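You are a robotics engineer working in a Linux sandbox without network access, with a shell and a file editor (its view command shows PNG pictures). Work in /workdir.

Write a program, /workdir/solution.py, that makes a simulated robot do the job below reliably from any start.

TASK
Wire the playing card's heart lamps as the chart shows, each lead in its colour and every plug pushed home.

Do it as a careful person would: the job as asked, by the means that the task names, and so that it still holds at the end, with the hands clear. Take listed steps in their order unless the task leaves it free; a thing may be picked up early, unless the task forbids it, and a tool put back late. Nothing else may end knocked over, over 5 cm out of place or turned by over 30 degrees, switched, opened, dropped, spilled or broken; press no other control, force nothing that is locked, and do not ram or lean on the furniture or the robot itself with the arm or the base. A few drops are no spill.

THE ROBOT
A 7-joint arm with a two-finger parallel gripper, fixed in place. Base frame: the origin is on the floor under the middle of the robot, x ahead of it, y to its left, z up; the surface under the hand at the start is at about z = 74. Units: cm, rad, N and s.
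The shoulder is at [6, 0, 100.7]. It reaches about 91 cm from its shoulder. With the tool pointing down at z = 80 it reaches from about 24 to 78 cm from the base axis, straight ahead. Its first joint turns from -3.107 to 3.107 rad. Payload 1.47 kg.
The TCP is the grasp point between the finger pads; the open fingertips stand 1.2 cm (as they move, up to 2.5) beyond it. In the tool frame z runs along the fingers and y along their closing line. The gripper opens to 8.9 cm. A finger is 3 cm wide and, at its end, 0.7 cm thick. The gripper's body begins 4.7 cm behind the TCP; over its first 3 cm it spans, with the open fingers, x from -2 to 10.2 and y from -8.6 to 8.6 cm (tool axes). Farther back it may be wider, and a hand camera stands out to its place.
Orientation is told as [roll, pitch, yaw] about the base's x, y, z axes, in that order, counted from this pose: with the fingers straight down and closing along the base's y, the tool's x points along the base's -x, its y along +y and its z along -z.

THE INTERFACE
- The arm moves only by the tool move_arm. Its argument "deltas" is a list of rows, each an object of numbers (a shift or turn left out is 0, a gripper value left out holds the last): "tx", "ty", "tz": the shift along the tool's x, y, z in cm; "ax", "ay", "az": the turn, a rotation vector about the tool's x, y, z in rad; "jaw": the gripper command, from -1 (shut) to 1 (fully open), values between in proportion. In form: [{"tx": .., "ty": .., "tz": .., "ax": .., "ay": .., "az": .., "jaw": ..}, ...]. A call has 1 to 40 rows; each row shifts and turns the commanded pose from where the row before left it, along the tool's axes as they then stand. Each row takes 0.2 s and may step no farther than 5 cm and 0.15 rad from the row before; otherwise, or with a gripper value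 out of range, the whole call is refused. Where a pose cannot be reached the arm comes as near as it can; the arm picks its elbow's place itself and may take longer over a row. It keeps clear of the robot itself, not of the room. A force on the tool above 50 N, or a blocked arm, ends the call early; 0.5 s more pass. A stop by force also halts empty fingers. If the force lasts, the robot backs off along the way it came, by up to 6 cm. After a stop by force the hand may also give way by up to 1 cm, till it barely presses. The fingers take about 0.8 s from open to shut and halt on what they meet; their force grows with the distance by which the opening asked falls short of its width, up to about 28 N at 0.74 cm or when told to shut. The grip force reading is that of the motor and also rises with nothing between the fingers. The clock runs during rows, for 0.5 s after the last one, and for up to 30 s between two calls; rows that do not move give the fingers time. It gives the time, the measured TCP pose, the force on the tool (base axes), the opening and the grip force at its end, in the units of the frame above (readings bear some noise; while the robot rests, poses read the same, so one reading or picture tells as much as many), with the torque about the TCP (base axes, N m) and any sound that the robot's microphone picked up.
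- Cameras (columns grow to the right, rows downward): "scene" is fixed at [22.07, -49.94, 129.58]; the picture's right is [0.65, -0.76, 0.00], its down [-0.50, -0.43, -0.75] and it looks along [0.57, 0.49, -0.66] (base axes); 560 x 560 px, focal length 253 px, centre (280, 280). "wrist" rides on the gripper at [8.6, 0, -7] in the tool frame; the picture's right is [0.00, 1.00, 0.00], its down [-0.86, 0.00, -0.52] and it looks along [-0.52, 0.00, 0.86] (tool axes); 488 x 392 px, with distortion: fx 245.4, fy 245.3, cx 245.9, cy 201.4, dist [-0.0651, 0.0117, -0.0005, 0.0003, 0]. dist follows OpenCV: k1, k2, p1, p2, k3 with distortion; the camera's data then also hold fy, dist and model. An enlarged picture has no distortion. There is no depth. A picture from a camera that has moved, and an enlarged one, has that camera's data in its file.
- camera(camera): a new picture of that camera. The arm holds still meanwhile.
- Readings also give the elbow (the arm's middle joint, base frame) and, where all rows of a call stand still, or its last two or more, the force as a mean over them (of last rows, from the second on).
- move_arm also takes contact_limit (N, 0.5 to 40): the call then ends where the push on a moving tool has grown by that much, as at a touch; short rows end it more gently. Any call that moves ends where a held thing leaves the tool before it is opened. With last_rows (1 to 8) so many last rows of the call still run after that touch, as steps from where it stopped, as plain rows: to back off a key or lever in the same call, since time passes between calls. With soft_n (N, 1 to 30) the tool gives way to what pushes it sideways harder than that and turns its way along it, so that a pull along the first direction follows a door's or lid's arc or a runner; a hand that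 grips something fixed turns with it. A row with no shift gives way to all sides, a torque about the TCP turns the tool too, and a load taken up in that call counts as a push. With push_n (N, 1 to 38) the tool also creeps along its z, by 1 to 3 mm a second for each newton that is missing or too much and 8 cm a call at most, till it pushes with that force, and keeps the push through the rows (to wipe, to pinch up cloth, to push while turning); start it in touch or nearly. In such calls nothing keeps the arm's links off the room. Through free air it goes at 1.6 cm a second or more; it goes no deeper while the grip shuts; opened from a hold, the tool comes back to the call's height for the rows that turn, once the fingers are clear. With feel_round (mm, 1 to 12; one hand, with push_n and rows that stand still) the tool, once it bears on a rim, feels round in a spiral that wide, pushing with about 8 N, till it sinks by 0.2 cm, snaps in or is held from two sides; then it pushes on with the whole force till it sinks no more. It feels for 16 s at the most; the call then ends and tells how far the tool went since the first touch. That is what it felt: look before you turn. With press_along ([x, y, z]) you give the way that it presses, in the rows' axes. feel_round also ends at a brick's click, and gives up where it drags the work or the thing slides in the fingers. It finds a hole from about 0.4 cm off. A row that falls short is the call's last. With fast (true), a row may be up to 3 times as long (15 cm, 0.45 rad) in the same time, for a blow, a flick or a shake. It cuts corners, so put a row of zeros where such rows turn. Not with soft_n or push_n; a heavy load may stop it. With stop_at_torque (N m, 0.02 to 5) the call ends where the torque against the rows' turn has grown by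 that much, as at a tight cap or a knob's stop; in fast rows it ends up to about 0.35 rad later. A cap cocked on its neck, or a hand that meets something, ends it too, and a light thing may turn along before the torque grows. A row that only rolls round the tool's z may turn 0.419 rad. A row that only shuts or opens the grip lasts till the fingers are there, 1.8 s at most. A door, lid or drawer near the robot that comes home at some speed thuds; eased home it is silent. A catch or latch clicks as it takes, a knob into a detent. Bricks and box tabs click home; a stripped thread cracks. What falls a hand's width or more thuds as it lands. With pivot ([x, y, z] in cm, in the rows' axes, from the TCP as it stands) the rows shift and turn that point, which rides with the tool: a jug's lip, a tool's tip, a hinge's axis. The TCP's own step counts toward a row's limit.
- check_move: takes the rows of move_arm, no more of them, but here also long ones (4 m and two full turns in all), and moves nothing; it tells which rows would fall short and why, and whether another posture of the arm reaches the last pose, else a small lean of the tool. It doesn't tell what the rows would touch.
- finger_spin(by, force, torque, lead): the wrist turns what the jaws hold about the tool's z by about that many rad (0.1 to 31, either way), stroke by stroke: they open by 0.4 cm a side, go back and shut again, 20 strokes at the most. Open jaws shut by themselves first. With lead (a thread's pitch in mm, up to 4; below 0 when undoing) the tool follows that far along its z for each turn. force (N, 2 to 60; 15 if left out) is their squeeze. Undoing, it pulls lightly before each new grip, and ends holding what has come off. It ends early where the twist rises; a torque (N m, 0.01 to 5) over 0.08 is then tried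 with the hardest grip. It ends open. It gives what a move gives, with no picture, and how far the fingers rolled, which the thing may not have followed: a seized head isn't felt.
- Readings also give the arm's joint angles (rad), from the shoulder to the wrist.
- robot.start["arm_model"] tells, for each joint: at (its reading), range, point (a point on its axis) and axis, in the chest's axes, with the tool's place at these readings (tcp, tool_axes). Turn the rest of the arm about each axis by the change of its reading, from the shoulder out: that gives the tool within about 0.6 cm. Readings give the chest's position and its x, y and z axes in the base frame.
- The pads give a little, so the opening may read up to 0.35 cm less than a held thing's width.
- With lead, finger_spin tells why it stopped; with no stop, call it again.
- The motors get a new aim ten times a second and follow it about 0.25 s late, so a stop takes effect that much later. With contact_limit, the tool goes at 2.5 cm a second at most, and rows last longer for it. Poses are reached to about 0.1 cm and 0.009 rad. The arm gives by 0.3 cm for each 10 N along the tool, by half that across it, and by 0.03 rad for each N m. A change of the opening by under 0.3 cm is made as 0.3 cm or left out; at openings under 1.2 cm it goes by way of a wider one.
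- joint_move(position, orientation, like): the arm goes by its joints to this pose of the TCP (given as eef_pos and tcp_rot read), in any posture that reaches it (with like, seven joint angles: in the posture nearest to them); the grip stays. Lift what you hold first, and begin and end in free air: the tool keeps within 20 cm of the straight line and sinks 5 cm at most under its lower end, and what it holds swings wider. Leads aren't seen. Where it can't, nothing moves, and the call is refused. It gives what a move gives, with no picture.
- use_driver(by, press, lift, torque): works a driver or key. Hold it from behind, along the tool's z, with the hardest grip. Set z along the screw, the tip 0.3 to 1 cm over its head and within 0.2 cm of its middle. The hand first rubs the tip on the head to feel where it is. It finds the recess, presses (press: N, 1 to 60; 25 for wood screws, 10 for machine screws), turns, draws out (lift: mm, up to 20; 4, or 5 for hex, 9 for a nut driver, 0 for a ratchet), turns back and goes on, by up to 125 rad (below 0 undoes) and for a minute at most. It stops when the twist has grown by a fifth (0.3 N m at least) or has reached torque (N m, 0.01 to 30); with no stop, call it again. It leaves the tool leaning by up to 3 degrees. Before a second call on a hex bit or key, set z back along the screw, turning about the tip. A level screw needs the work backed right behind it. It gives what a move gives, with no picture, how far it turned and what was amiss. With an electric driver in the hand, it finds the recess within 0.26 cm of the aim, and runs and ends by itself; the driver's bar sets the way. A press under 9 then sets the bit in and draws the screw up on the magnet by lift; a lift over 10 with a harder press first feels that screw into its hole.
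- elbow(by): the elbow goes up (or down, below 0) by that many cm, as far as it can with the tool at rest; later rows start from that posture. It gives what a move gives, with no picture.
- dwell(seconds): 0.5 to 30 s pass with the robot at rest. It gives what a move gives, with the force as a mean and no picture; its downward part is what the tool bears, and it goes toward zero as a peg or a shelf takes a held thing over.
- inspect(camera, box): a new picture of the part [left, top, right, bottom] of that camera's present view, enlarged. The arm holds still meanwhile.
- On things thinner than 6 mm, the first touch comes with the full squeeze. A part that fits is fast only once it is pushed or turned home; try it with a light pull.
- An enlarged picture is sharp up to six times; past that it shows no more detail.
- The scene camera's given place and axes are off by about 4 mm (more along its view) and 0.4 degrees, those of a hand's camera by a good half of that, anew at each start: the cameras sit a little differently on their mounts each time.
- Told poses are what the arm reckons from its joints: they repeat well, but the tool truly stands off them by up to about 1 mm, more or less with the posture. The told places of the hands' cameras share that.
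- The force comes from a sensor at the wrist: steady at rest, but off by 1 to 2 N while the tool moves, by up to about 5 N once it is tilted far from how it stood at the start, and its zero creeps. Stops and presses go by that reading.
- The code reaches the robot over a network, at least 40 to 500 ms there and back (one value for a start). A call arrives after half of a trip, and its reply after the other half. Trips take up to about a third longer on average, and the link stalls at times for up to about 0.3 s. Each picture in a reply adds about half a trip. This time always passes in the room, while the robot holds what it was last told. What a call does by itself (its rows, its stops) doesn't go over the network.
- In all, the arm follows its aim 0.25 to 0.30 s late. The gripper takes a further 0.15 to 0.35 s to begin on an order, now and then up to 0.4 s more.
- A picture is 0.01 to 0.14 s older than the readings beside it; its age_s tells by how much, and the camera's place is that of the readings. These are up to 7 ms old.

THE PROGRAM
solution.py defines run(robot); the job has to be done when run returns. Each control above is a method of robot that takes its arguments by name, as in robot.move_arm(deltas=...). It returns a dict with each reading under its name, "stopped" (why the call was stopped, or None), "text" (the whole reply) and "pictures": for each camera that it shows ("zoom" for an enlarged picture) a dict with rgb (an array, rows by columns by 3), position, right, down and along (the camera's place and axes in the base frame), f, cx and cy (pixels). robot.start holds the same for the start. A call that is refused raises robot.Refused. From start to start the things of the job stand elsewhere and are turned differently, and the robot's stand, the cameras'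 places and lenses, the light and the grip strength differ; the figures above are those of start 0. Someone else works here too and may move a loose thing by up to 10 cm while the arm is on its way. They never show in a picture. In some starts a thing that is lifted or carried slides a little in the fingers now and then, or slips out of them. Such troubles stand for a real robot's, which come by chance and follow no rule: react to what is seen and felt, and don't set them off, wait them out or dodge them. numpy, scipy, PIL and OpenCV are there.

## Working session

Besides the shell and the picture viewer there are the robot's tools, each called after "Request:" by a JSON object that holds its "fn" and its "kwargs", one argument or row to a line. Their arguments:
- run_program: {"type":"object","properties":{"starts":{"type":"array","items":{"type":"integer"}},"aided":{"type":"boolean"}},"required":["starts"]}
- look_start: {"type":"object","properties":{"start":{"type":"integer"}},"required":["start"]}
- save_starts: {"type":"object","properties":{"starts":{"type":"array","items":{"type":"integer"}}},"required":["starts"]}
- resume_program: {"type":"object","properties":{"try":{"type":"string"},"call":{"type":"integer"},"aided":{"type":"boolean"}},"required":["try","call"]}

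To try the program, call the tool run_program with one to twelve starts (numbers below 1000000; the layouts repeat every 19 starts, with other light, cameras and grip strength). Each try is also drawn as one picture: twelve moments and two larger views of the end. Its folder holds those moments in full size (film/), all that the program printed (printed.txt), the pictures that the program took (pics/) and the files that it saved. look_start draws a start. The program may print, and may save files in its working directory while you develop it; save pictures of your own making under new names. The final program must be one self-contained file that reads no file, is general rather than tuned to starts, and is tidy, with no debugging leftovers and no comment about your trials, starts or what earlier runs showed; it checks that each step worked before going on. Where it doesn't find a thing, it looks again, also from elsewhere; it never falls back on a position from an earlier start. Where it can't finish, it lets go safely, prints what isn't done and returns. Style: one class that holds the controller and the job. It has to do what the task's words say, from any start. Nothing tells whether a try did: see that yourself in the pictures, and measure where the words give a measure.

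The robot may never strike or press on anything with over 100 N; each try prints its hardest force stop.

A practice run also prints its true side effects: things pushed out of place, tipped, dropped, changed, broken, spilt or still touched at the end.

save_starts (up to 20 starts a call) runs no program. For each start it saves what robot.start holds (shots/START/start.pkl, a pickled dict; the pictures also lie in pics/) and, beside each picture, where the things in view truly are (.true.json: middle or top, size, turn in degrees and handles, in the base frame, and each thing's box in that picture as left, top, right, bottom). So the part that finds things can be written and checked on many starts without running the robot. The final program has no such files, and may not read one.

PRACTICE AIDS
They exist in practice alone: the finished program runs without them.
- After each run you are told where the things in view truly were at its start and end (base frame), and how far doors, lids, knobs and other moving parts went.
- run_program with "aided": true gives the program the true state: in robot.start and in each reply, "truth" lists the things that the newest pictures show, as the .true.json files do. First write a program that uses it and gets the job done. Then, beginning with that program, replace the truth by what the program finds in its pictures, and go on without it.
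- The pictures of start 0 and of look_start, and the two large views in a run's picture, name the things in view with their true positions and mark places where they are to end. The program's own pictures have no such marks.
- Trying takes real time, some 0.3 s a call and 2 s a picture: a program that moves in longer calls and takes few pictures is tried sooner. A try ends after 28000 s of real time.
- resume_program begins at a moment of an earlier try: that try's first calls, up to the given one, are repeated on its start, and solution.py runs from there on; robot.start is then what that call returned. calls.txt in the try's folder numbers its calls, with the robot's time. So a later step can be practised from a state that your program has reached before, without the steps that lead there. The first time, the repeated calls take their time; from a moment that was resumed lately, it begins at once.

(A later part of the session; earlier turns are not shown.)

View /workdir/tmp/m.png

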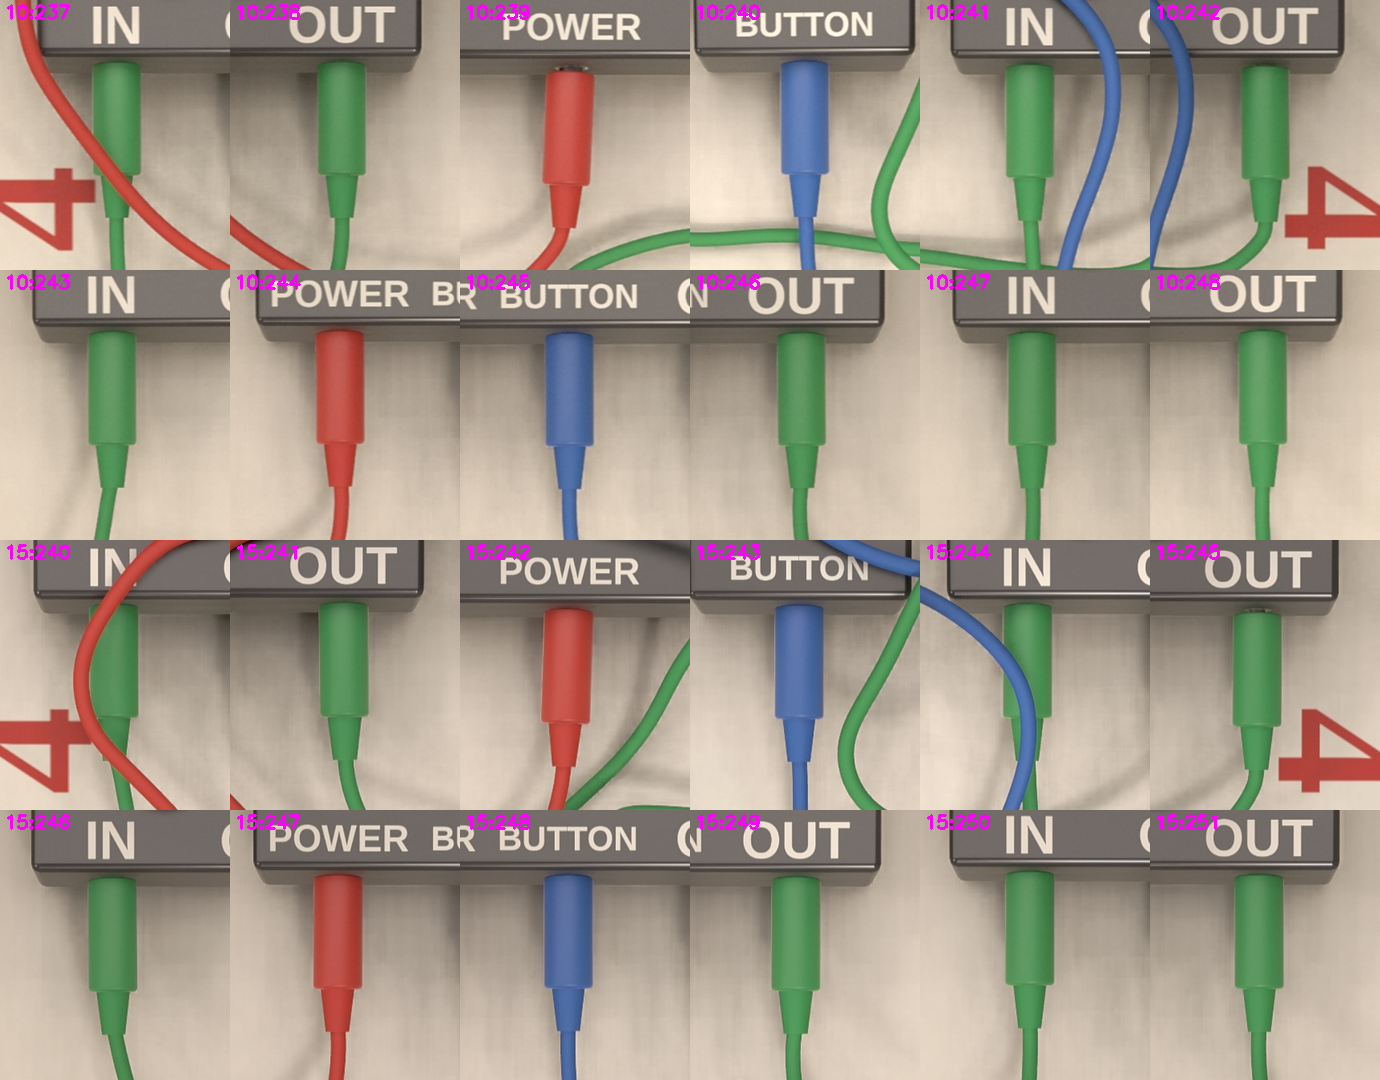

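```bash
cd /workdir; wc -l src/*.py; cat src/a_head.py src/b_arm.py src/c_cam.py
```

```text
  134 src/a_head.py
  146 src/b_arm.py
  172 src/c_cam.py
  172 src/d_leads.py
  364 src/e_pick.py
  156 src/f_insert.py
  183 src/g_job.py
 1327 total
"""Wire the heart lamps of the playing card as its chart shows.

Lengths are in cm, angles in rad, forces in N, and places in the robot's base frame.
"""
from types import SimpleNamespace as Item

import cv2
import numpy as np
from scipy import ndimage, optimize
from scipy.spatial.transform import Rotation


class CardWirer:
    """Controller and job: finds the card and the leads and plugs each lead in at both ends."""

    # The chart: each lead's colour and the two sockets that it joins, in working order.
    CHART = (('green', '2 OUT', '3 IN'), ('green', '3 OUT', '4 IN'), ('green', '2 IN', '1 OUT'),
             ('red', 'battery', 'controller POWER'), ('blue', 'button', 'controller BUTTON'),
             ('green', '1 IN', 'controller OUT'))

    # The card in its own frame: the origin is on the table under the middle of the front
    # modules' socket faces, x points into the sockets and y to the left.
    SOCKETS = {'3 IN': (0, 16.2), '3 OUT': (0, 12.6), 'battery': (0, 4.2), 'button': (0, -4.7),
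               '2 IN': (0, -12.6), '2 OUT': (0, -16.2), '4 IN': (15.6, 16.2),
               'controller POWER': (15.6, 3.6), 'controller BUTTON': (15.6, 0),
               'controller OUT': (15.6, -3.6), '1 IN': (15.6, -12.6), '1 OUT': (15.6, -16.2)}
    MODULES = ((0, 14.4, 6.8), (0, 4.2, 6.8), (0, -4.7, 4.8), (0, -14.4, 6.8),
               (15.6, 14.4, 6.8), (15.6, 0, 10.8), (15.6, -14.4, 6.8))     # face x, y, width
    MODULE_DEPTH, MODULE_TOP, SOCKET_HEIGHT = 6.2, 3.6, 2.0
    CARD_X, CARD_Y, CARD_TOP = (-6.8, 22.4), 20.2, 0.6
    RING = {'red': 0.36, 'green': 0.26, 'blue': 0.26}       # radius of the ring round a socket

    # A lead. A plug's place is the middle of its body; its axis points towards its pin.
    CABLE, BODY, RADIUS, BOOT = 40.0, 2.8, 0.58, 1.2
    PIN = {'red': 1.0, 'green': 1.4, 'blue': 1.4}
    PIN_RADIUS = {'red': 0.275, 'green': 0.175, 'blue': 0.175}
    CHANNEL = {'red': 0, 'green': 1, 'blue': 2}
    TINT = {'red': 0.5, 'green': 0.24, 'blue': 0.33}        # its channel's lead over the others

    # The robot.
    FINGER = 2.54               # fingertips beyond the TCP when they hold a plug
    EYE = np.array([8.6, 0.0, -7.0])        # the wrist camera as built, in the tool's axes
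    VIEW = np.array([[0, 1, 0], [-0.856, 0, -0.517], [-0.517, 0, 0.856]])   # right, down, along
    WRIST_LIMIT = 2.95          # the last joint is kept this side of its stop
    REACH = 70.5                # from the shoulder, at table height with the fingers down
    AHEAD = 0.55                # a held plug's middle lies this far ahead of the TCP
    UP = np.array([0.0, 0.0, 1.0])
    CELL = 0.1                  # side of a map cell

    class Failed(Exception):
        """A step did not work."""

    def __init__(self, robot):
        self.robot = robot
        self.snapped = False            # whether a plug was heard to snap home
        self.note(robot.start)
        self.aimed = self.pos           # where the arm was last told to be
        model, chest = robot.start['arm_model'], np.array(robot.start['chest position'])
        self.arm = Item(at=np.array(model['at']), range=np.array(model['range']),
                        points=np.array(model['point']) + chest,
                        axes=np.array([self.unit(a) for a in model['axis']]),
                        tcp=np.array(model['tcp']) + chest, tool=np.array(model['tool_axes']).T)
        self.shoulder = self.arm.points[1]
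        self.table = 74.0               # as stated; refined by touch
        self.eye = self.EYE             # refined by a look at the fingers
        self.white = np.ones(3)
        self.card = None
        self.seated = {}                # socket -> colour of the plug in it
        self.felt = {}                  # socket -> its place as felt and seen from close by
        self.map = None
        self.held = None                # the plug in the fingers
        self.tried = []                 # places where a grip has failed

    # ------------------------------------------------------------------ geometry

    @staticmethod
    def unit(vector):
        return np.asarray(vector, float) / np.linalg.norm(vector, axis=-1, keepdims=True)

    @staticmethod
    def wrap(angle):
        return (angle + np.pi) % (2 * np.pi) - np.pi

    @staticmethod
    def heading(yaw, rise=0.0):
        return np.stack(np.broadcast_arrays(np.cos(yaw) * np.cos(rise),
                                            np.sin(yaw) * np.cos(rise), np.sin(rise)), -1)

    @staticmethod
    def attitude(yaw, lean=0.0, roll=0.0):
        """Tool axes with the hand facing yaw, the fingers leaning that way and rolled about it."""
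        return Rotation.from_euler('yxz', [-lean, roll, yaw]).as_matrix() @ np.diag([-1.0, 1, -1])

    @staticmethod
    def yaw_of(rot):
        return np.arctan2(-rot[0, 1], rot[1, 1])

    @staticmethod
    def on_level(eye, points, z):
        """Where the rays from an eye through points meet the level z."""
        return eye + (points - eye) * ((z - eye[2]) / (points[..., 2] - eye[2]))[..., None]

    def bearing(self, points):
        return np.arctan2(points[..., 1] - self.shoulder[1], points[..., 0] - self.shoulder[0])

    def radius(self, points):
        return np.linalg.norm(points[..., :2] - self.shoulder[:2], axis=-1)

    def from_card(self, x, y, z=0.0, card=None):
        cx, cy, yaw = self.card if card is None else card
        c, s = np.cos(yaw), np.sin(yaw)
        return np.stack(np.broadcast_arrays(cx + c * x - s * y, cy + s * x + c * y,
                                            self.table + z), -1)

    def to_card(self, points):
        cx, cy, yaw = self.card
        x, y = points[..., 0] - cx, points[..., 1] - cy
        return np.cos(yaw) * x + np.sin(yaw) * y, np.cos(yaw) * y - np.sin(yaw) * x

    def socket(self, name):
        return self.from_card(*self.SOCKETS[name], self.SOCKET_HEIGHT)

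    def off_card(self, points):
        """Distance of points from the card; negative on it."""
        x, y = self.to_card(points)
        return np.maximum(np.maximum(self.CARD_X[0] - x, x - self.CARD_X[1]), abs(y) - self.CARD_Y)

    def off_modules(self, points):
        """Distance of points from the nearest module; negative over one."""
        x, y = self.to_card(points)
        return np.min([np.maximum(np.maximum(face - x, x - face - self.MODULE_DEPTH),
                                  abs(y - middle) - width / 2)
                       for face, middle, width in self.MODULES], 0)

    # ------------------------------------------------------------------ arm

    def note(self, reply):
        self.reply = reply
        self.pos = np.array(reply['eef_pos'], float)
        self.rot = Rotation.from_euler('xyz', reply['tcp_rot']).as_matrix() @ self.attitude(0)
        self.joints = np.array(reply['joint angles'], float)
        self.opening = reply['opening']
        self.snapped |= 'snap' in reply['text']
        return reply

    def forward(self, joints):
        """Tool place, tool axes and Jacobian at these joint angles."""
        turn, shift, points, axes = np.eye(3), np.zeros(3), [], []
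        for point, axis, angle in zip(self.arm.points, self.arm.axes, joints - self.arm.at):
            points.append(turn @ point + shift)
            axes.append(turn @ axis)
            step = cv2.Rodrigues(axes[-1] * angle)[0]
            turn, shift = step @ turn, step @ (shift - points[-1]) + points[-1]
        pos = turn @ self.arm.tcp + shift
        jacobian = np.vstack([np.cross(axes, pos - np.array(points)).T, 30 * np.array(axes).T])
        return pos, turn @ self.arm.tool, jacobian

    def inverse(self, pos, rot, joints, fixed):
        """Joint angles for a pose, with one joint left as it is; None if there are none."""
        joints, free = np.array(joints, float), np.arange(7) != fixed
        for _ in range(40):
            at, axes, jacobian = self.forward(joints)
            error = np.r_[pos - at, 30 * Rotation.from_matrix(rot @ axes.T).as_rotvec()]
            if np.linalg.norm(error) < 0.02:
                return joints
            jacobian = jacobian[:, free]
            step = jacobian.T @ np.linalg.solve(jacobian @ jacobian.T + 0.5 * np.eye(6), error)
            joints[free] += step * min(1, 0.3 / abs(step).max())
        return None

    def wrist_angle(self, pos, rot, near=0.0):
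        """The last joint's angle for a pose with the elbow upright: the value nearest to near."""
        return near + self.wrap(np.pi + self.bearing(pos) - self.yaw_of(rot) - near)

    def posture(self, pos, rot, near=0.0):
        """Joint angles for a pose, with the wrist wound as near to near as the pose allows.

        The elbow swings out as far as keeps the last joint off its stop. Gives None where
        that is not enough or the pose is out of reach.
        """
        guess = [self.bearing(pos), 0.4, 0, 1.5, 0, 1.2, self.wrist_angle(pos, rot, near)]
        joints = self.inverse(pos, rot, guess, 2)
        if joints is None or abs(joints[6]) > self.WRIST_LIMIT + 0.65:
            return None
        while joints is not None and abs(joints[6]) > self.WRIST_LIMIT + 1e-6:
            joints[6] = np.sign(joints[6]) * max(self.WRIST_LIMIT, abs(joints[6]) - 0.08)
            joints = self.inverse(pos, rot, joints, 6)
        if joints is None or joints[3] < 0.35:
            return None
        inside = (joints > self.arm.range[:, 0] + 0.05) & (joints < self.arm.range[:, 1] - 0.05)
        return joints if inside.all() else None

    def feasible(self, pos, rot, near, height):
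        """Whether the wrist can be wound so at a pose and up to that height over it."""
        return all(self.posture(pos + rise * self.UP, rot, near) is not None for rise in (0, height))

    def swing(self, pos, rot, near=0.0):
        """Go through free air by the joints, by way of a halfway posture if need be."""
        joints = self.posture(pos, rot, near)
        if joints is None:
            raise self.Failed('a pose is out of reach')
        for share in (1, 0.5, 1, 0.5, 1):
            target = self.joints + share * (joints - self.joints)
            place, axes = pos, rot
            if share < 1:
                place, axes, _ = self.forward(target)
                place[2] = max(place[2], pos[2], self.pos[2]) + 2
            angles = Rotation.from_matrix(axes @ self.attitude(0)).as_euler('xyz')
            try:
                self.note(self.robot.joint_move(position=place.tolist(), orientation=angles.tolist(),
                                                like=target.tolist()))
            except self.robot.Refused:
                continue
            self.aimed = self.pos
            if self.reply['stopped']:
                break
            if np.linalg.norm(self.pos - pos) < 1 and share == 1:
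                return
        raise self.Failed('a move fell short')

    def move(self, pos, rot=None, step=4.0, limit=None):
        """Go in a straight line, step cm a row; tells whether the move ran to its end."""
        rot = self.rot if rot is None else rot
        shift, turn = pos - self.aimed, Rotation.from_matrix(self.rot.T @ rot).as_rotvec()
        count = int(max(np.linalg.norm(shift) / step, np.linalg.norm(turn) / 0.12)) + 1
        rows = []
        for row in range(count):
            axes = self.rot @ Rotation.from_rotvec(turn * row / count).as_matrix()
            values = np.r_[axes.T @ shift, turn] / count
            rows.append(dict(zip(('tx', 'ty', 'tz', 'ax', 'ay', 'az'), values.tolist())))
        guard = {} if limit is None else {'contact_limit': float(limit)}
        for first in range(0, len(rows), 40):
            if self.note(self.robot.move_arm(deltas=rows[first:first + 40], **guard))['stopped']:
                self.aimed = self.pos
                return False
        self.aimed = pos + 0.4 * (self.pos - pos)
        return True

    def ease_wrist(self):
        """Let the elbow swing out farther till the last joint is off its stop."""
        for _ in range(3):
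            if abs(self.joints[6]) < self.WRIST_LIMIT + 0.03:
                return
            self.note(self.robot.elbow(by=-2.0))

    def approach(self, pos, rot, limit=5):
        """Go to a near pose, where nothing should be in the way."""
        for _ in range(2):
            if self.move(pos, rot, step=0.5, limit=limit):
                return
        raise self.Failed('something is in the way')

    def touch(self, way, distance, expected=np.inf):
        """Creep along way till the tool bears on something; tells whether it does.

        A stop short of the expected distance counts only if a second try ends there too.
        """
        start, rot = self.pos, self.rot
        goal = self.aimed + way * distance
        while not self.move(goal, rot, step=0.13, limit=2.5):
            gone = (self.pos - start) @ way
            if gone > expected - 0.15:
                return True
            expected, last = np.inf, gone
            if self.move(goal, rot, step=0.13, limit=2.5):
                break
            if (self.pos - start) @ way < last + 0.08:
                return True
        return False

    def lift(self, height):
        """Go straight up till the fingertips are that high over the table."""
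        rise = self.table + self.FINGER + height - self.pos[2]
        if rise > 0.3:
            self.move(self.aimed + rise * self.UP, step=1.5, limit=8 if self.held else None)

    def grip(self, width):
        if abs(width - self.opening) > 0.15:
            self.note(self.robot.move_arm(deltas=[{'jaw': width / 4.45 - 1}]))

    # ------------------------------------------------------------------ pictures

    def shoot(self, box):
        """An enlarged picture of a part of the wrist camera's view."""
        reply = self.robot.inspect(camera='wrist', box=[int(round(edge)) for edge in box])
        picture = reply['pictures']['zoom']
        return Item(rgb=np.asarray(picture['rgb'], np.float32), f=picture['f'],
                    centre=np.array([picture['cx'], picture['cy']]),
                    eye=self.pos + self.rot @ self.eye, axes=self.VIEW @ self.rot.T)

    def shoot_at(self, point, zoom):
        """A picture round a point in the room."""
        seen = self.VIEW @ (self.rot.T @ (point - self.pos) - self.eye)
        half = np.array([244, 196]) / zoom
        middle = np.array([246, 201]) + 245 * seen[:2] / max(seen[2], 1)
        middle = np.clip(middle, half, np.array([488, 392]) - half)
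        return self.shoot(np.r_[middle - half, middle + half])

    @staticmethod
    def project(picture, points):
        """Pixel places of points, with pixel centres at whole numbers."""
        seen = (points - picture.eye) @ picture.axes.T
        return picture.f * seen[..., :2] / np.maximum(seen[..., 2:], 1e-3) + picture.centre - 0.5

    def sample(self, picture, points):
        """The picture's values at a grid of points in the room."""
        pixels = self.project(picture, points).astype(np.float32)
        return cv2.remap(picture.rgb, pixels, None, cv2.INTER_LINEAR)

    def tint(self, rgb, colour):
        """How far the colour's channel leads the other two in a white-balanced picture."""
        channel = self.CHANNEL[colour]
        return rgb[..., channel] - np.maximum(rgb[..., channel - 1], rgb[..., channel - 2])

    def chroma(self, picture, colour):
        """A close picture as 1 where it has the colour and 0 where not."""
        tint = self.tint(cv2.GaussianBlur(picture.rgb, (0, 0), 1.0) / self.white, colour)
        full = np.clip(np.percentile(tint, 99), 0.5 * self.TINT[colour], 1.2 * self.TINT[colour])
        return np.clip(tint / full, 0, 1).astype(np.float32)

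    def contrast(self, picture, image, points, outward):
        """How much greater the image is just inside of outline points than just outside."""
        pixels = self.project(picture, np.stack([points - outward, points + outward]))
        inside, outside = ndimage.map_coordinates(image, [pixels[..., 1], pixels[..., 0]],
                                                  order=1, mode='nearest')
        return inside - outside

    @staticmethod
    def soften(picture, image, width, point):
        """The image blurred by a width in cm, as seen at the distance of a point."""
        return cv2.GaussianBlur(image, (0, 0), width * picture.f / np.linalg.norm(point - picture.eye))

    @staticmethod
    def grid(*ranges):
        return np.stack(np.meshgrid(*ranges, indexing='ij'), -1).reshape(-1, len(ranges))

    @staticmethod
    def polish(score, start, steps):
        """The best values near start for a score that takes rows of values."""
        simplex = np.vstack([start, start + np.diag(steps)])
        result = optimize.minimize(lambda values: -score(values[None])[0], start, method='Nelder-Mead',
                                   options=dict(initial_simplex=simplex, xatol=2e-3, fatol=1e-4))
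        return result.x, -result.fun

    def overview(self, y):
        """Pictures of the table from one eye, high over the line y."""
        eye = np.array([54.0, y, self.table + 45])
        self.lift(11)
        self.grip(0)
        pictures = []
        for lean in (0, 0.63):
            rot = self.attitude(np.pi, -lean)
            self.swing(eye - rot @ self.EYE, rot)
            pictures += [self.shoot((left, 0, left + 280, 225)) for left in (0, 208)]
        return pictures

    def mosaic(self, pictures, height):
        """The pictures laid onto a level plane: its points, its colours and where it is seen."""
        eye = pictures[0].eye
        x, y = np.meshgrid(np.arange(20, 98, self.CELL), eye[1] + np.arange(-44, 44, self.CELL),
                           indexing='ij')
        points = np.stack([x, y, np.full_like(x, self.table + height)], -1)
        rgb, best = np.zeros(points.shape, np.float32), np.zeros(x.shape)
        for picture in pictures:
            pixels = self.project(picture, points)
            inset = np.minimum(pixels, np.array(picture.rgb.shape[1::-1]) - 1 - pixels).min(-1)
            better = inset > best
            rgb[better], best[better] = self.sample(picture, points)[better], inset[better]
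        return points, rgb, best > 0

    # ------------------------------------------------------------------ card

    def silhouettes(self, card, eye, corner, shape):
        """The modules as the eye would see them, on a mosaic at the height of their tops."""
        image = np.zeros(shape, np.float32)
        for face, middle, width in self.MODULES:
            x, y, z = np.meshgrid([face, face + self.MODULE_DEPTH],
                                  [middle - width / 2, middle + width / 2],
                                  [self.CARD_TOP, self.MODULE_TOP])
            box = self.from_card(x, y, z, card).reshape(-1, 3)
            flat = self.on_level(eye, box, self.table + self.MODULE_TOP)
            cells = (flat - corner)[:, 1::-1] / self.CELL
            cv2.fillConvexPoly(image, cv2.convexHull(np.int32(cells * 16)), 1, shift=4)
        return image

    def match_card(self, pictures):
        """The card's pose by its dark modules, and how well they match."""
        points, rgb, seen = self.mosaic(pictures, self.MODULE_TOP)
        self.white = np.median(rgb[seen], 0)
        dark = np.clip(2.2 - 3 * (rgb / self.white).min(-1), 0, 1) * seen
        dark = cv2.morphologyEx(dark.astype(np.float32), cv2.MORPH_CLOSE, np.ones((5, 5)))
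        card, score = np.array([pictures[0].eye[0], pictures[0].eye[1], 0.0]), 0
        for turns in (np.arange(-0.4, 0.41, 0.04), np.arange(-0.03, 0.031, 0.005)):
            corner, trials = np.r_[card[:2] - [8, 25], 0], []
            for yaw in card[2] + turns:
                model = self.silhouettes(np.r_[card[:2], yaw], pictures[0].eye, corner, (370, 500))
                _, match, _, cell = cv2.minMaxLoc(cv2.matchTemplate(dark, model,
                                                                    cv2.TM_CCOEFF_NORMED))
                trials.append((match, *(points[cell[1], cell[0], :2] + [8, 25]), yaw))
            score, *card = max(trials)
            card = np.array(card)
        return card, score

    def find_card(self):
        for y in (0, 20, -20, 0):
            pictures = self.overview(y)
            card, score = self.match_card(pictures)
            if score > 0.7:
                self.card = card
                self.draw_map(pictures)
                return
        raise self.Failed('the card was not found')

    def fit_fingers(self, picture, opening):
        """The shift of the camera that lays the fingertips onto their outline, and the fit."""
        half = opening / 2
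        marks = [((1.55, side * (half + y), 2.4), (0, 0, 1)) for side in (-1, 1)
                 for y in (0.3, 0.37, 0.45, 0.53, 0.6)]
        marks += [((1.55, side * (half + 0.745), z), (0, side, 0)) for side in (-1, 1)
                  for z in (1.4, 1.6, 1.8, 2.0, 2.2)]
        points = self.pos + np.array([point for point, _ in marks]) @ self.rot.T
        outward = np.array([way for _, way in marks]) @ self.rot.T
        grey = picture.rgb.max(-1)
        dark = np.clip(1.6 - 2 * grey / np.percentile(grey, 70), 0, 1)

        def score(shifts, gap=0.05, image=self.soften(picture, dark, 0.04, points[0])):
            moved = points - (shifts @ self.rot.T)[:, None]
            return self.contrast(picture, image, moved, gap * outward).mean(-1)

        shifts = self.grid(*[np.arange(-0.8, 0.81, 0.08)] * 3)
        return self.polish(score, shifts[score(shifts, 0.08).argmax()], [0.05] * 3)

    def calibrate(self):
        """Over bare table: find the camera's true place by the fingers, then feel the table."""
        spots = self.grid(np.arange(36, 42), np.arange(-15, 16), [self.table])
        spots = spots[np.argsort(-np.minimum(self.on_map(self.room(), spots), 12)
                                 + 0.01 * abs(spots[:, 1] - self.card[1]))]
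        rot = self.attitude(np.pi)
        for height in (11, 8, 14):
            self.swing(spots[0] + self.UP * (self.FINGER + height), rot)
            self.grip(4.0)
            opening = np.mean([self.note(self.robot.dwell(seconds=0.5))['opening'] for _ in range(4)])
            shift, fit = self.fit_fingers(self.shoot((146, 190, 346, 350)), opening)
            if fit > 0.4:
                self.eye = self.eye + shift
                break
        self.grip(2.2)
        self.approach(spots[0] + self.UP * (self.FINGER + 1.5), rot)
        if not self.touch(-self.UP, 4):
            raise self.Failed('the table was not felt')
        self.table = self.pos[2] - self.FINGER
```

```bash
cd /workdir; cat src/d_leads.py
```

```text
    # ------------------------------------------------------------------ leads

    def draw_map(self, pictures):
        """A map of how much of each cell is covered by a lead of each colour.

        The chart behind the card is left out, and so are patches wider than plugs.
        """
        points, rgb, seen = self.mosaic(pictures, 0.4)
        rgb, eye = rgb / self.white.astype(np.float32), pictures[0].eye
        coarse = cv2.resize(rgb.min(-1), None, fx=0.2, fy=0.2, interpolation=cv2.INTER_AREA)
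        light = ndimage.gaussian_filter(ndimage.grey_closing(coarse, 21), 2)
        light = np.maximum(cv2.resize(light, seen.shape[::-1]), 0.35)
        (x, y), (eye_x, eye_y) = self.to_card(points), self.to_card(eye)
        front = self.CARD_X[1] + 4.5
        passing = eye_y + (y - eye_y) * (front - eye_x) / (np.maximum(x, front) - eye_x)
        seen &= (x < front) | (np.minimum(abs(y), abs(passing)) > self.CARD_Y + 2)
        lamps = self.off_modules(points + 0.1 * (eye - points)) < 0.5
        disc, cover = cv2.getStructuringElement(cv2.MORPH_ELLIPSE, (25, 25)), {}
        for colour in self.CHANNEL:
            tint = cv2.GaussianBlur(self.tint(rgb, colour) / light, (0, 0), 0.7)
            tint = np.clip(tint / self.TINT[colour], 0, 1)
            narrow, wide = (cv2.morphologyEx(tint, cv2.MORPH_TOPHAT, shape)
                            for shape in (disc, np.ones((35, 35))))
            cover[colour] = np.where(lamps, narrow, wide) * seen
        self.map = Item(corner=points[0, 0], eye=eye, cover=cover)

    def on_map(self, image, points):
        cells = (points[..., :2] - self.map.corner[:2]) / self.CELL
        return ndimage.map_coordinates(image, np.moveaxis(cells, -1, 0), order=1)

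    def plug_kernel(self, yaw):
        """Weights that score a plug's body, its boot and the free room beside and before it."""
        x, y = np.mgrid[-35:36, -35:36] * self.CELL
        along = x * np.cos(yaw) + y * np.sin(yaw)
        side = abs(y * np.cos(yaw) - x * np.sin(yaw))
        parts = ((0.7, (abs(along) < 1.3) & (side < 0.5) & (side > 0.25)),
                 (0.1, (abs(along) < 1.3) & (side < 0.25)),
                 (0.2, (abs(along + 2.3) < 0.8) & (side < 0.2)),
                 (-0.5, (abs(along) < 1.4) & (abs(side - 1.0) < 0.2)),
                 (-0.2, (abs(along + 2.5) < 0.5) & (abs(side - 0.7) < 0.2)),
                 (-0.5, (abs(along - 2.3) < 0.5) & (side < 0.5)))
        return sum(weight * part / part.sum() for weight, part in parts).astype(np.float32)

    def find_plugs(self, colour):
        """The loose plugs of a colour on the map."""
        cover = self.map.cover[colour]
        thick = ndimage.uniform_filter(cover, 9)
        kernels = [(yaw, self.plug_kernel(yaw)) for yaw in np.arange(-np.pi, np.pi, np.pi / 30)]
        padded, trials = np.pad(cover, 45), []
        while thick.max() > 0.62 and len(trials) < 60:
            row, column = np.unravel_index(thick.argmax(), thick.shape)
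            thick[max(row - 10, 0):row + 11, max(column - 10, 0):column + 11] = 0
            patch, best = padded[row:row + 91, column:column + 91], (-1,)
            for yaw, kernel in kernels:
                _, score, _, cell = cv2.minMaxLoc(cv2.matchTemplate(patch, kernel, cv2.TM_CCORR))
                best = max(best, (score, row + cell[1] - 10, column + cell[0] - 10, yaw))
            trials.append(best)
        plugs = []
        taken = [self.seated_end(name) for name in self.seated]
        for score, row, column, yaw in sorted(trials, reverse=True):
            pos = self.map.corner + [row * self.CELL, column * self.CELL, 0]
            if score > 0.5 and not any(self.overlaps(pos, other) for other in taken + plugs):
                plugs.append(Item(colour=colour, pos=pos, yaw=yaw, score=score, socket=None))
        return plugs

    def overlaps(self, pos, plug):
        along, across = (self.heading(plug.yaw + np.array([0, np.pi / 2])) @ (pos - plug.pos))
        return -3.2 < along < 2.4 and abs(across) < 0.95

    def seated_end(self, name):
        pos = self.socket(name) - self.heading(self.card[2]) * self.BODY / 2
        return Item(colour=self.seated[name], yaw=self.card[2], score=1.0, socket=name,
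                    pos=self.on_level(self.map.eye, pos, self.map.corner[2]))

    def trace(self, start, ends):
        """Follow the cable from a plug; gives the cheapest course to each end that it meets,
        and the first stretch of it that is plain to see.

        Courses are scored by how well they keep on the colour, how little they bend and
        how near their length comes to a lead's.
        """
        step, turns = 0.5, np.array([0, .05, -.05, .12, -.12, .22, -.22, .34, -.34, .5, -.5])
        ridge = ndimage.gaussian_filter(self.map.cover[start.colour], 1.0)
        tail = self.BODY / 2 + self.BOOT
        place = (start.pos - tail * self.heading(start.yaw))[None, :2] + np.outer(
            [-0.2, 0, 0.2], self.heading(start.yaw + np.pi / 2)[:2])
        yaw, cost, bend = np.full(3, start.yaw + np.pi), np.zeros(3), np.zeros(3)
        layers, found, sure = [(place, None)], {}, 1
        for count in range(1, int((self.CABLE + 5) / step)):
            parent = np.repeat(np.arange(len(yaw)), len(turns))
            turn = np.tile(turns, len(yaw))
            yaw = yaw[parent] + turn
            place = place[parent] + step * np.c_[np.cos(yaw), np.sin(yaw)]
            miss = 1 - np.minimum(self.on_map(ridge, place) / 0.7, 1)
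            cost = cost[parent] + 1.5 * miss ** 2 + 3 * turn ** 2 + 4 * (turn - bend[parent]) ** 2
            order = np.argsort(cost)
            key = np.c_[place / 0.15, self.wrap(yaw) / 0.12].round() @ [1e7, 1e3, 1]
            keep = order[np.sort(np.unique(key[order], return_index=True)[1])[:700]]
            place, yaw, cost, bend = place[keep], yaw[keep], cost[keep], turn[keep]
            layers.append((place, parent[keep]))
            sure = count if cost[0] < 8 and count * step < 25 else sure
            short = self.CABLE - count * step
            for index, end in enumerate(ends):
                slack = 3.0 if (start.socket or end.socket) and short > 0 else 1.0
                gap = np.linalg.norm(place - (end.pos - tail * self.heading(end.yaw))[:2], axis=1)
                total = (cost + 4 * gap ** 2 + 6 * self.wrap(yaw - end.yaw) ** 2
                         + min(0.5 * (short / slack) ** 2, 10 + abs(short)))
                if end is not start and total.min() < found.get(index, (60,))[0]:
                    found[index] = (total.min(), count, total.argmin())

        def course(count, node):
            nodes = []
            for places, parents in layers[count::-1]:
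                nodes.append(places[node])
                node = None if parents is None else parents[node]
            return np.array(nodes[::-1])

        return ({index: (total, course(count, node)) for index, (total, count, node) in found.items()},
                course(sure, 0))

    def pairings(self, indices, costs):
        """Every way to pair ends, with its cost; the diagonal holds the cost of staying single."""
        if not indices:
            return [(0.0, [])]
        first, rest = indices[0], indices[1:]
        ways = [(cost + costs[first, first], pairs) for cost, pairs in self.pairings(rest, costs)]
        for other in rest:
            if costs[first, other] < costs[first, first] + costs[other, other]:
                ways += [(cost + costs[first, other], pairs + [(first, other)])
                         for cost, pairs in self.pairings([i for i in rest if i != other], costs)]
        return ways

    def find_leads(self, colour, anchor=None):
        """The ends of a colour on the map, each with its mate and its cable's course.

        anchor names the socket that holds a lead by one end. An end's margin is low
        where another pairing explains the map nearly as well.
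        """
        ends = self.find_plugs(colour)[:9] + ([self.seated_end(anchor)] if anchor else [])
        costs, courses = np.full((len(ends), len(ends)), np.inf), {}
        for first, end in enumerate(ends):
            costs[first, first] = np.interp(end.score, [0.5, 0.8], [0, 22])
            found, end.course = self.trace(end, ends)
            end.mate, end.margin = None, 0.0
            for other, (cost, course) in found.items():
                if cost < costs[first, other]:
                    costs[first, other] = costs[other, first] = cost
                    courses[first, other], courses[other, first] = course, course[::-1]
        ways = sorted(self.pairings(list(range(len(ends))), costs))
        for pair in ways[0][1]:
            margin = next(cost for cost, pairs in ways if pair not in pairs) - ways[0][0]
            for first, other in (pair, pair[::-1]):
                ends[first].mate, ends[first].course = ends[other], courses[first, other]
                ends[first].margin = margin
        return [end for end in ends if end.mate or end.score > 0.75]

    def room(self, own=None):
        """A map of the distance to the nearest lead, leaving out the lead of the end own."""
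        taken = np.uint8(np.max(list(self.map.cover.values()), 0) > 0.45)
        if own:
            mine = np.zeros_like(taken)
            strokes = [(own.course, 1.0)] + [
                (end.pos[:2] + np.outer([-2.0, 1.2], self.heading(end.yaw)[:2]), 1.8)
                for end in (own, own.mate) if end]
            for line, width in strokes:
                cells = np.int32((line - self.map.corner[:2])[:, ::-1] / self.CELL + 0.5)
                cv2.polylines(mine, [cells], False, 1, int(width / self.CELL))
            others = [cover for colour, cover in self.map.cover.items() if colour != own.colour]
            taken[(mine > 0) & (np.max(others, 0) < 0.45)] = 0
        taken = cv2.morphologyEx(taken, cv2.MORPH_OPEN, np.ones((2, 2), np.uint8))
        return cv2.distanceTransform(1 - taken, cv2.DIST_L2, 5) * self.CELL
```

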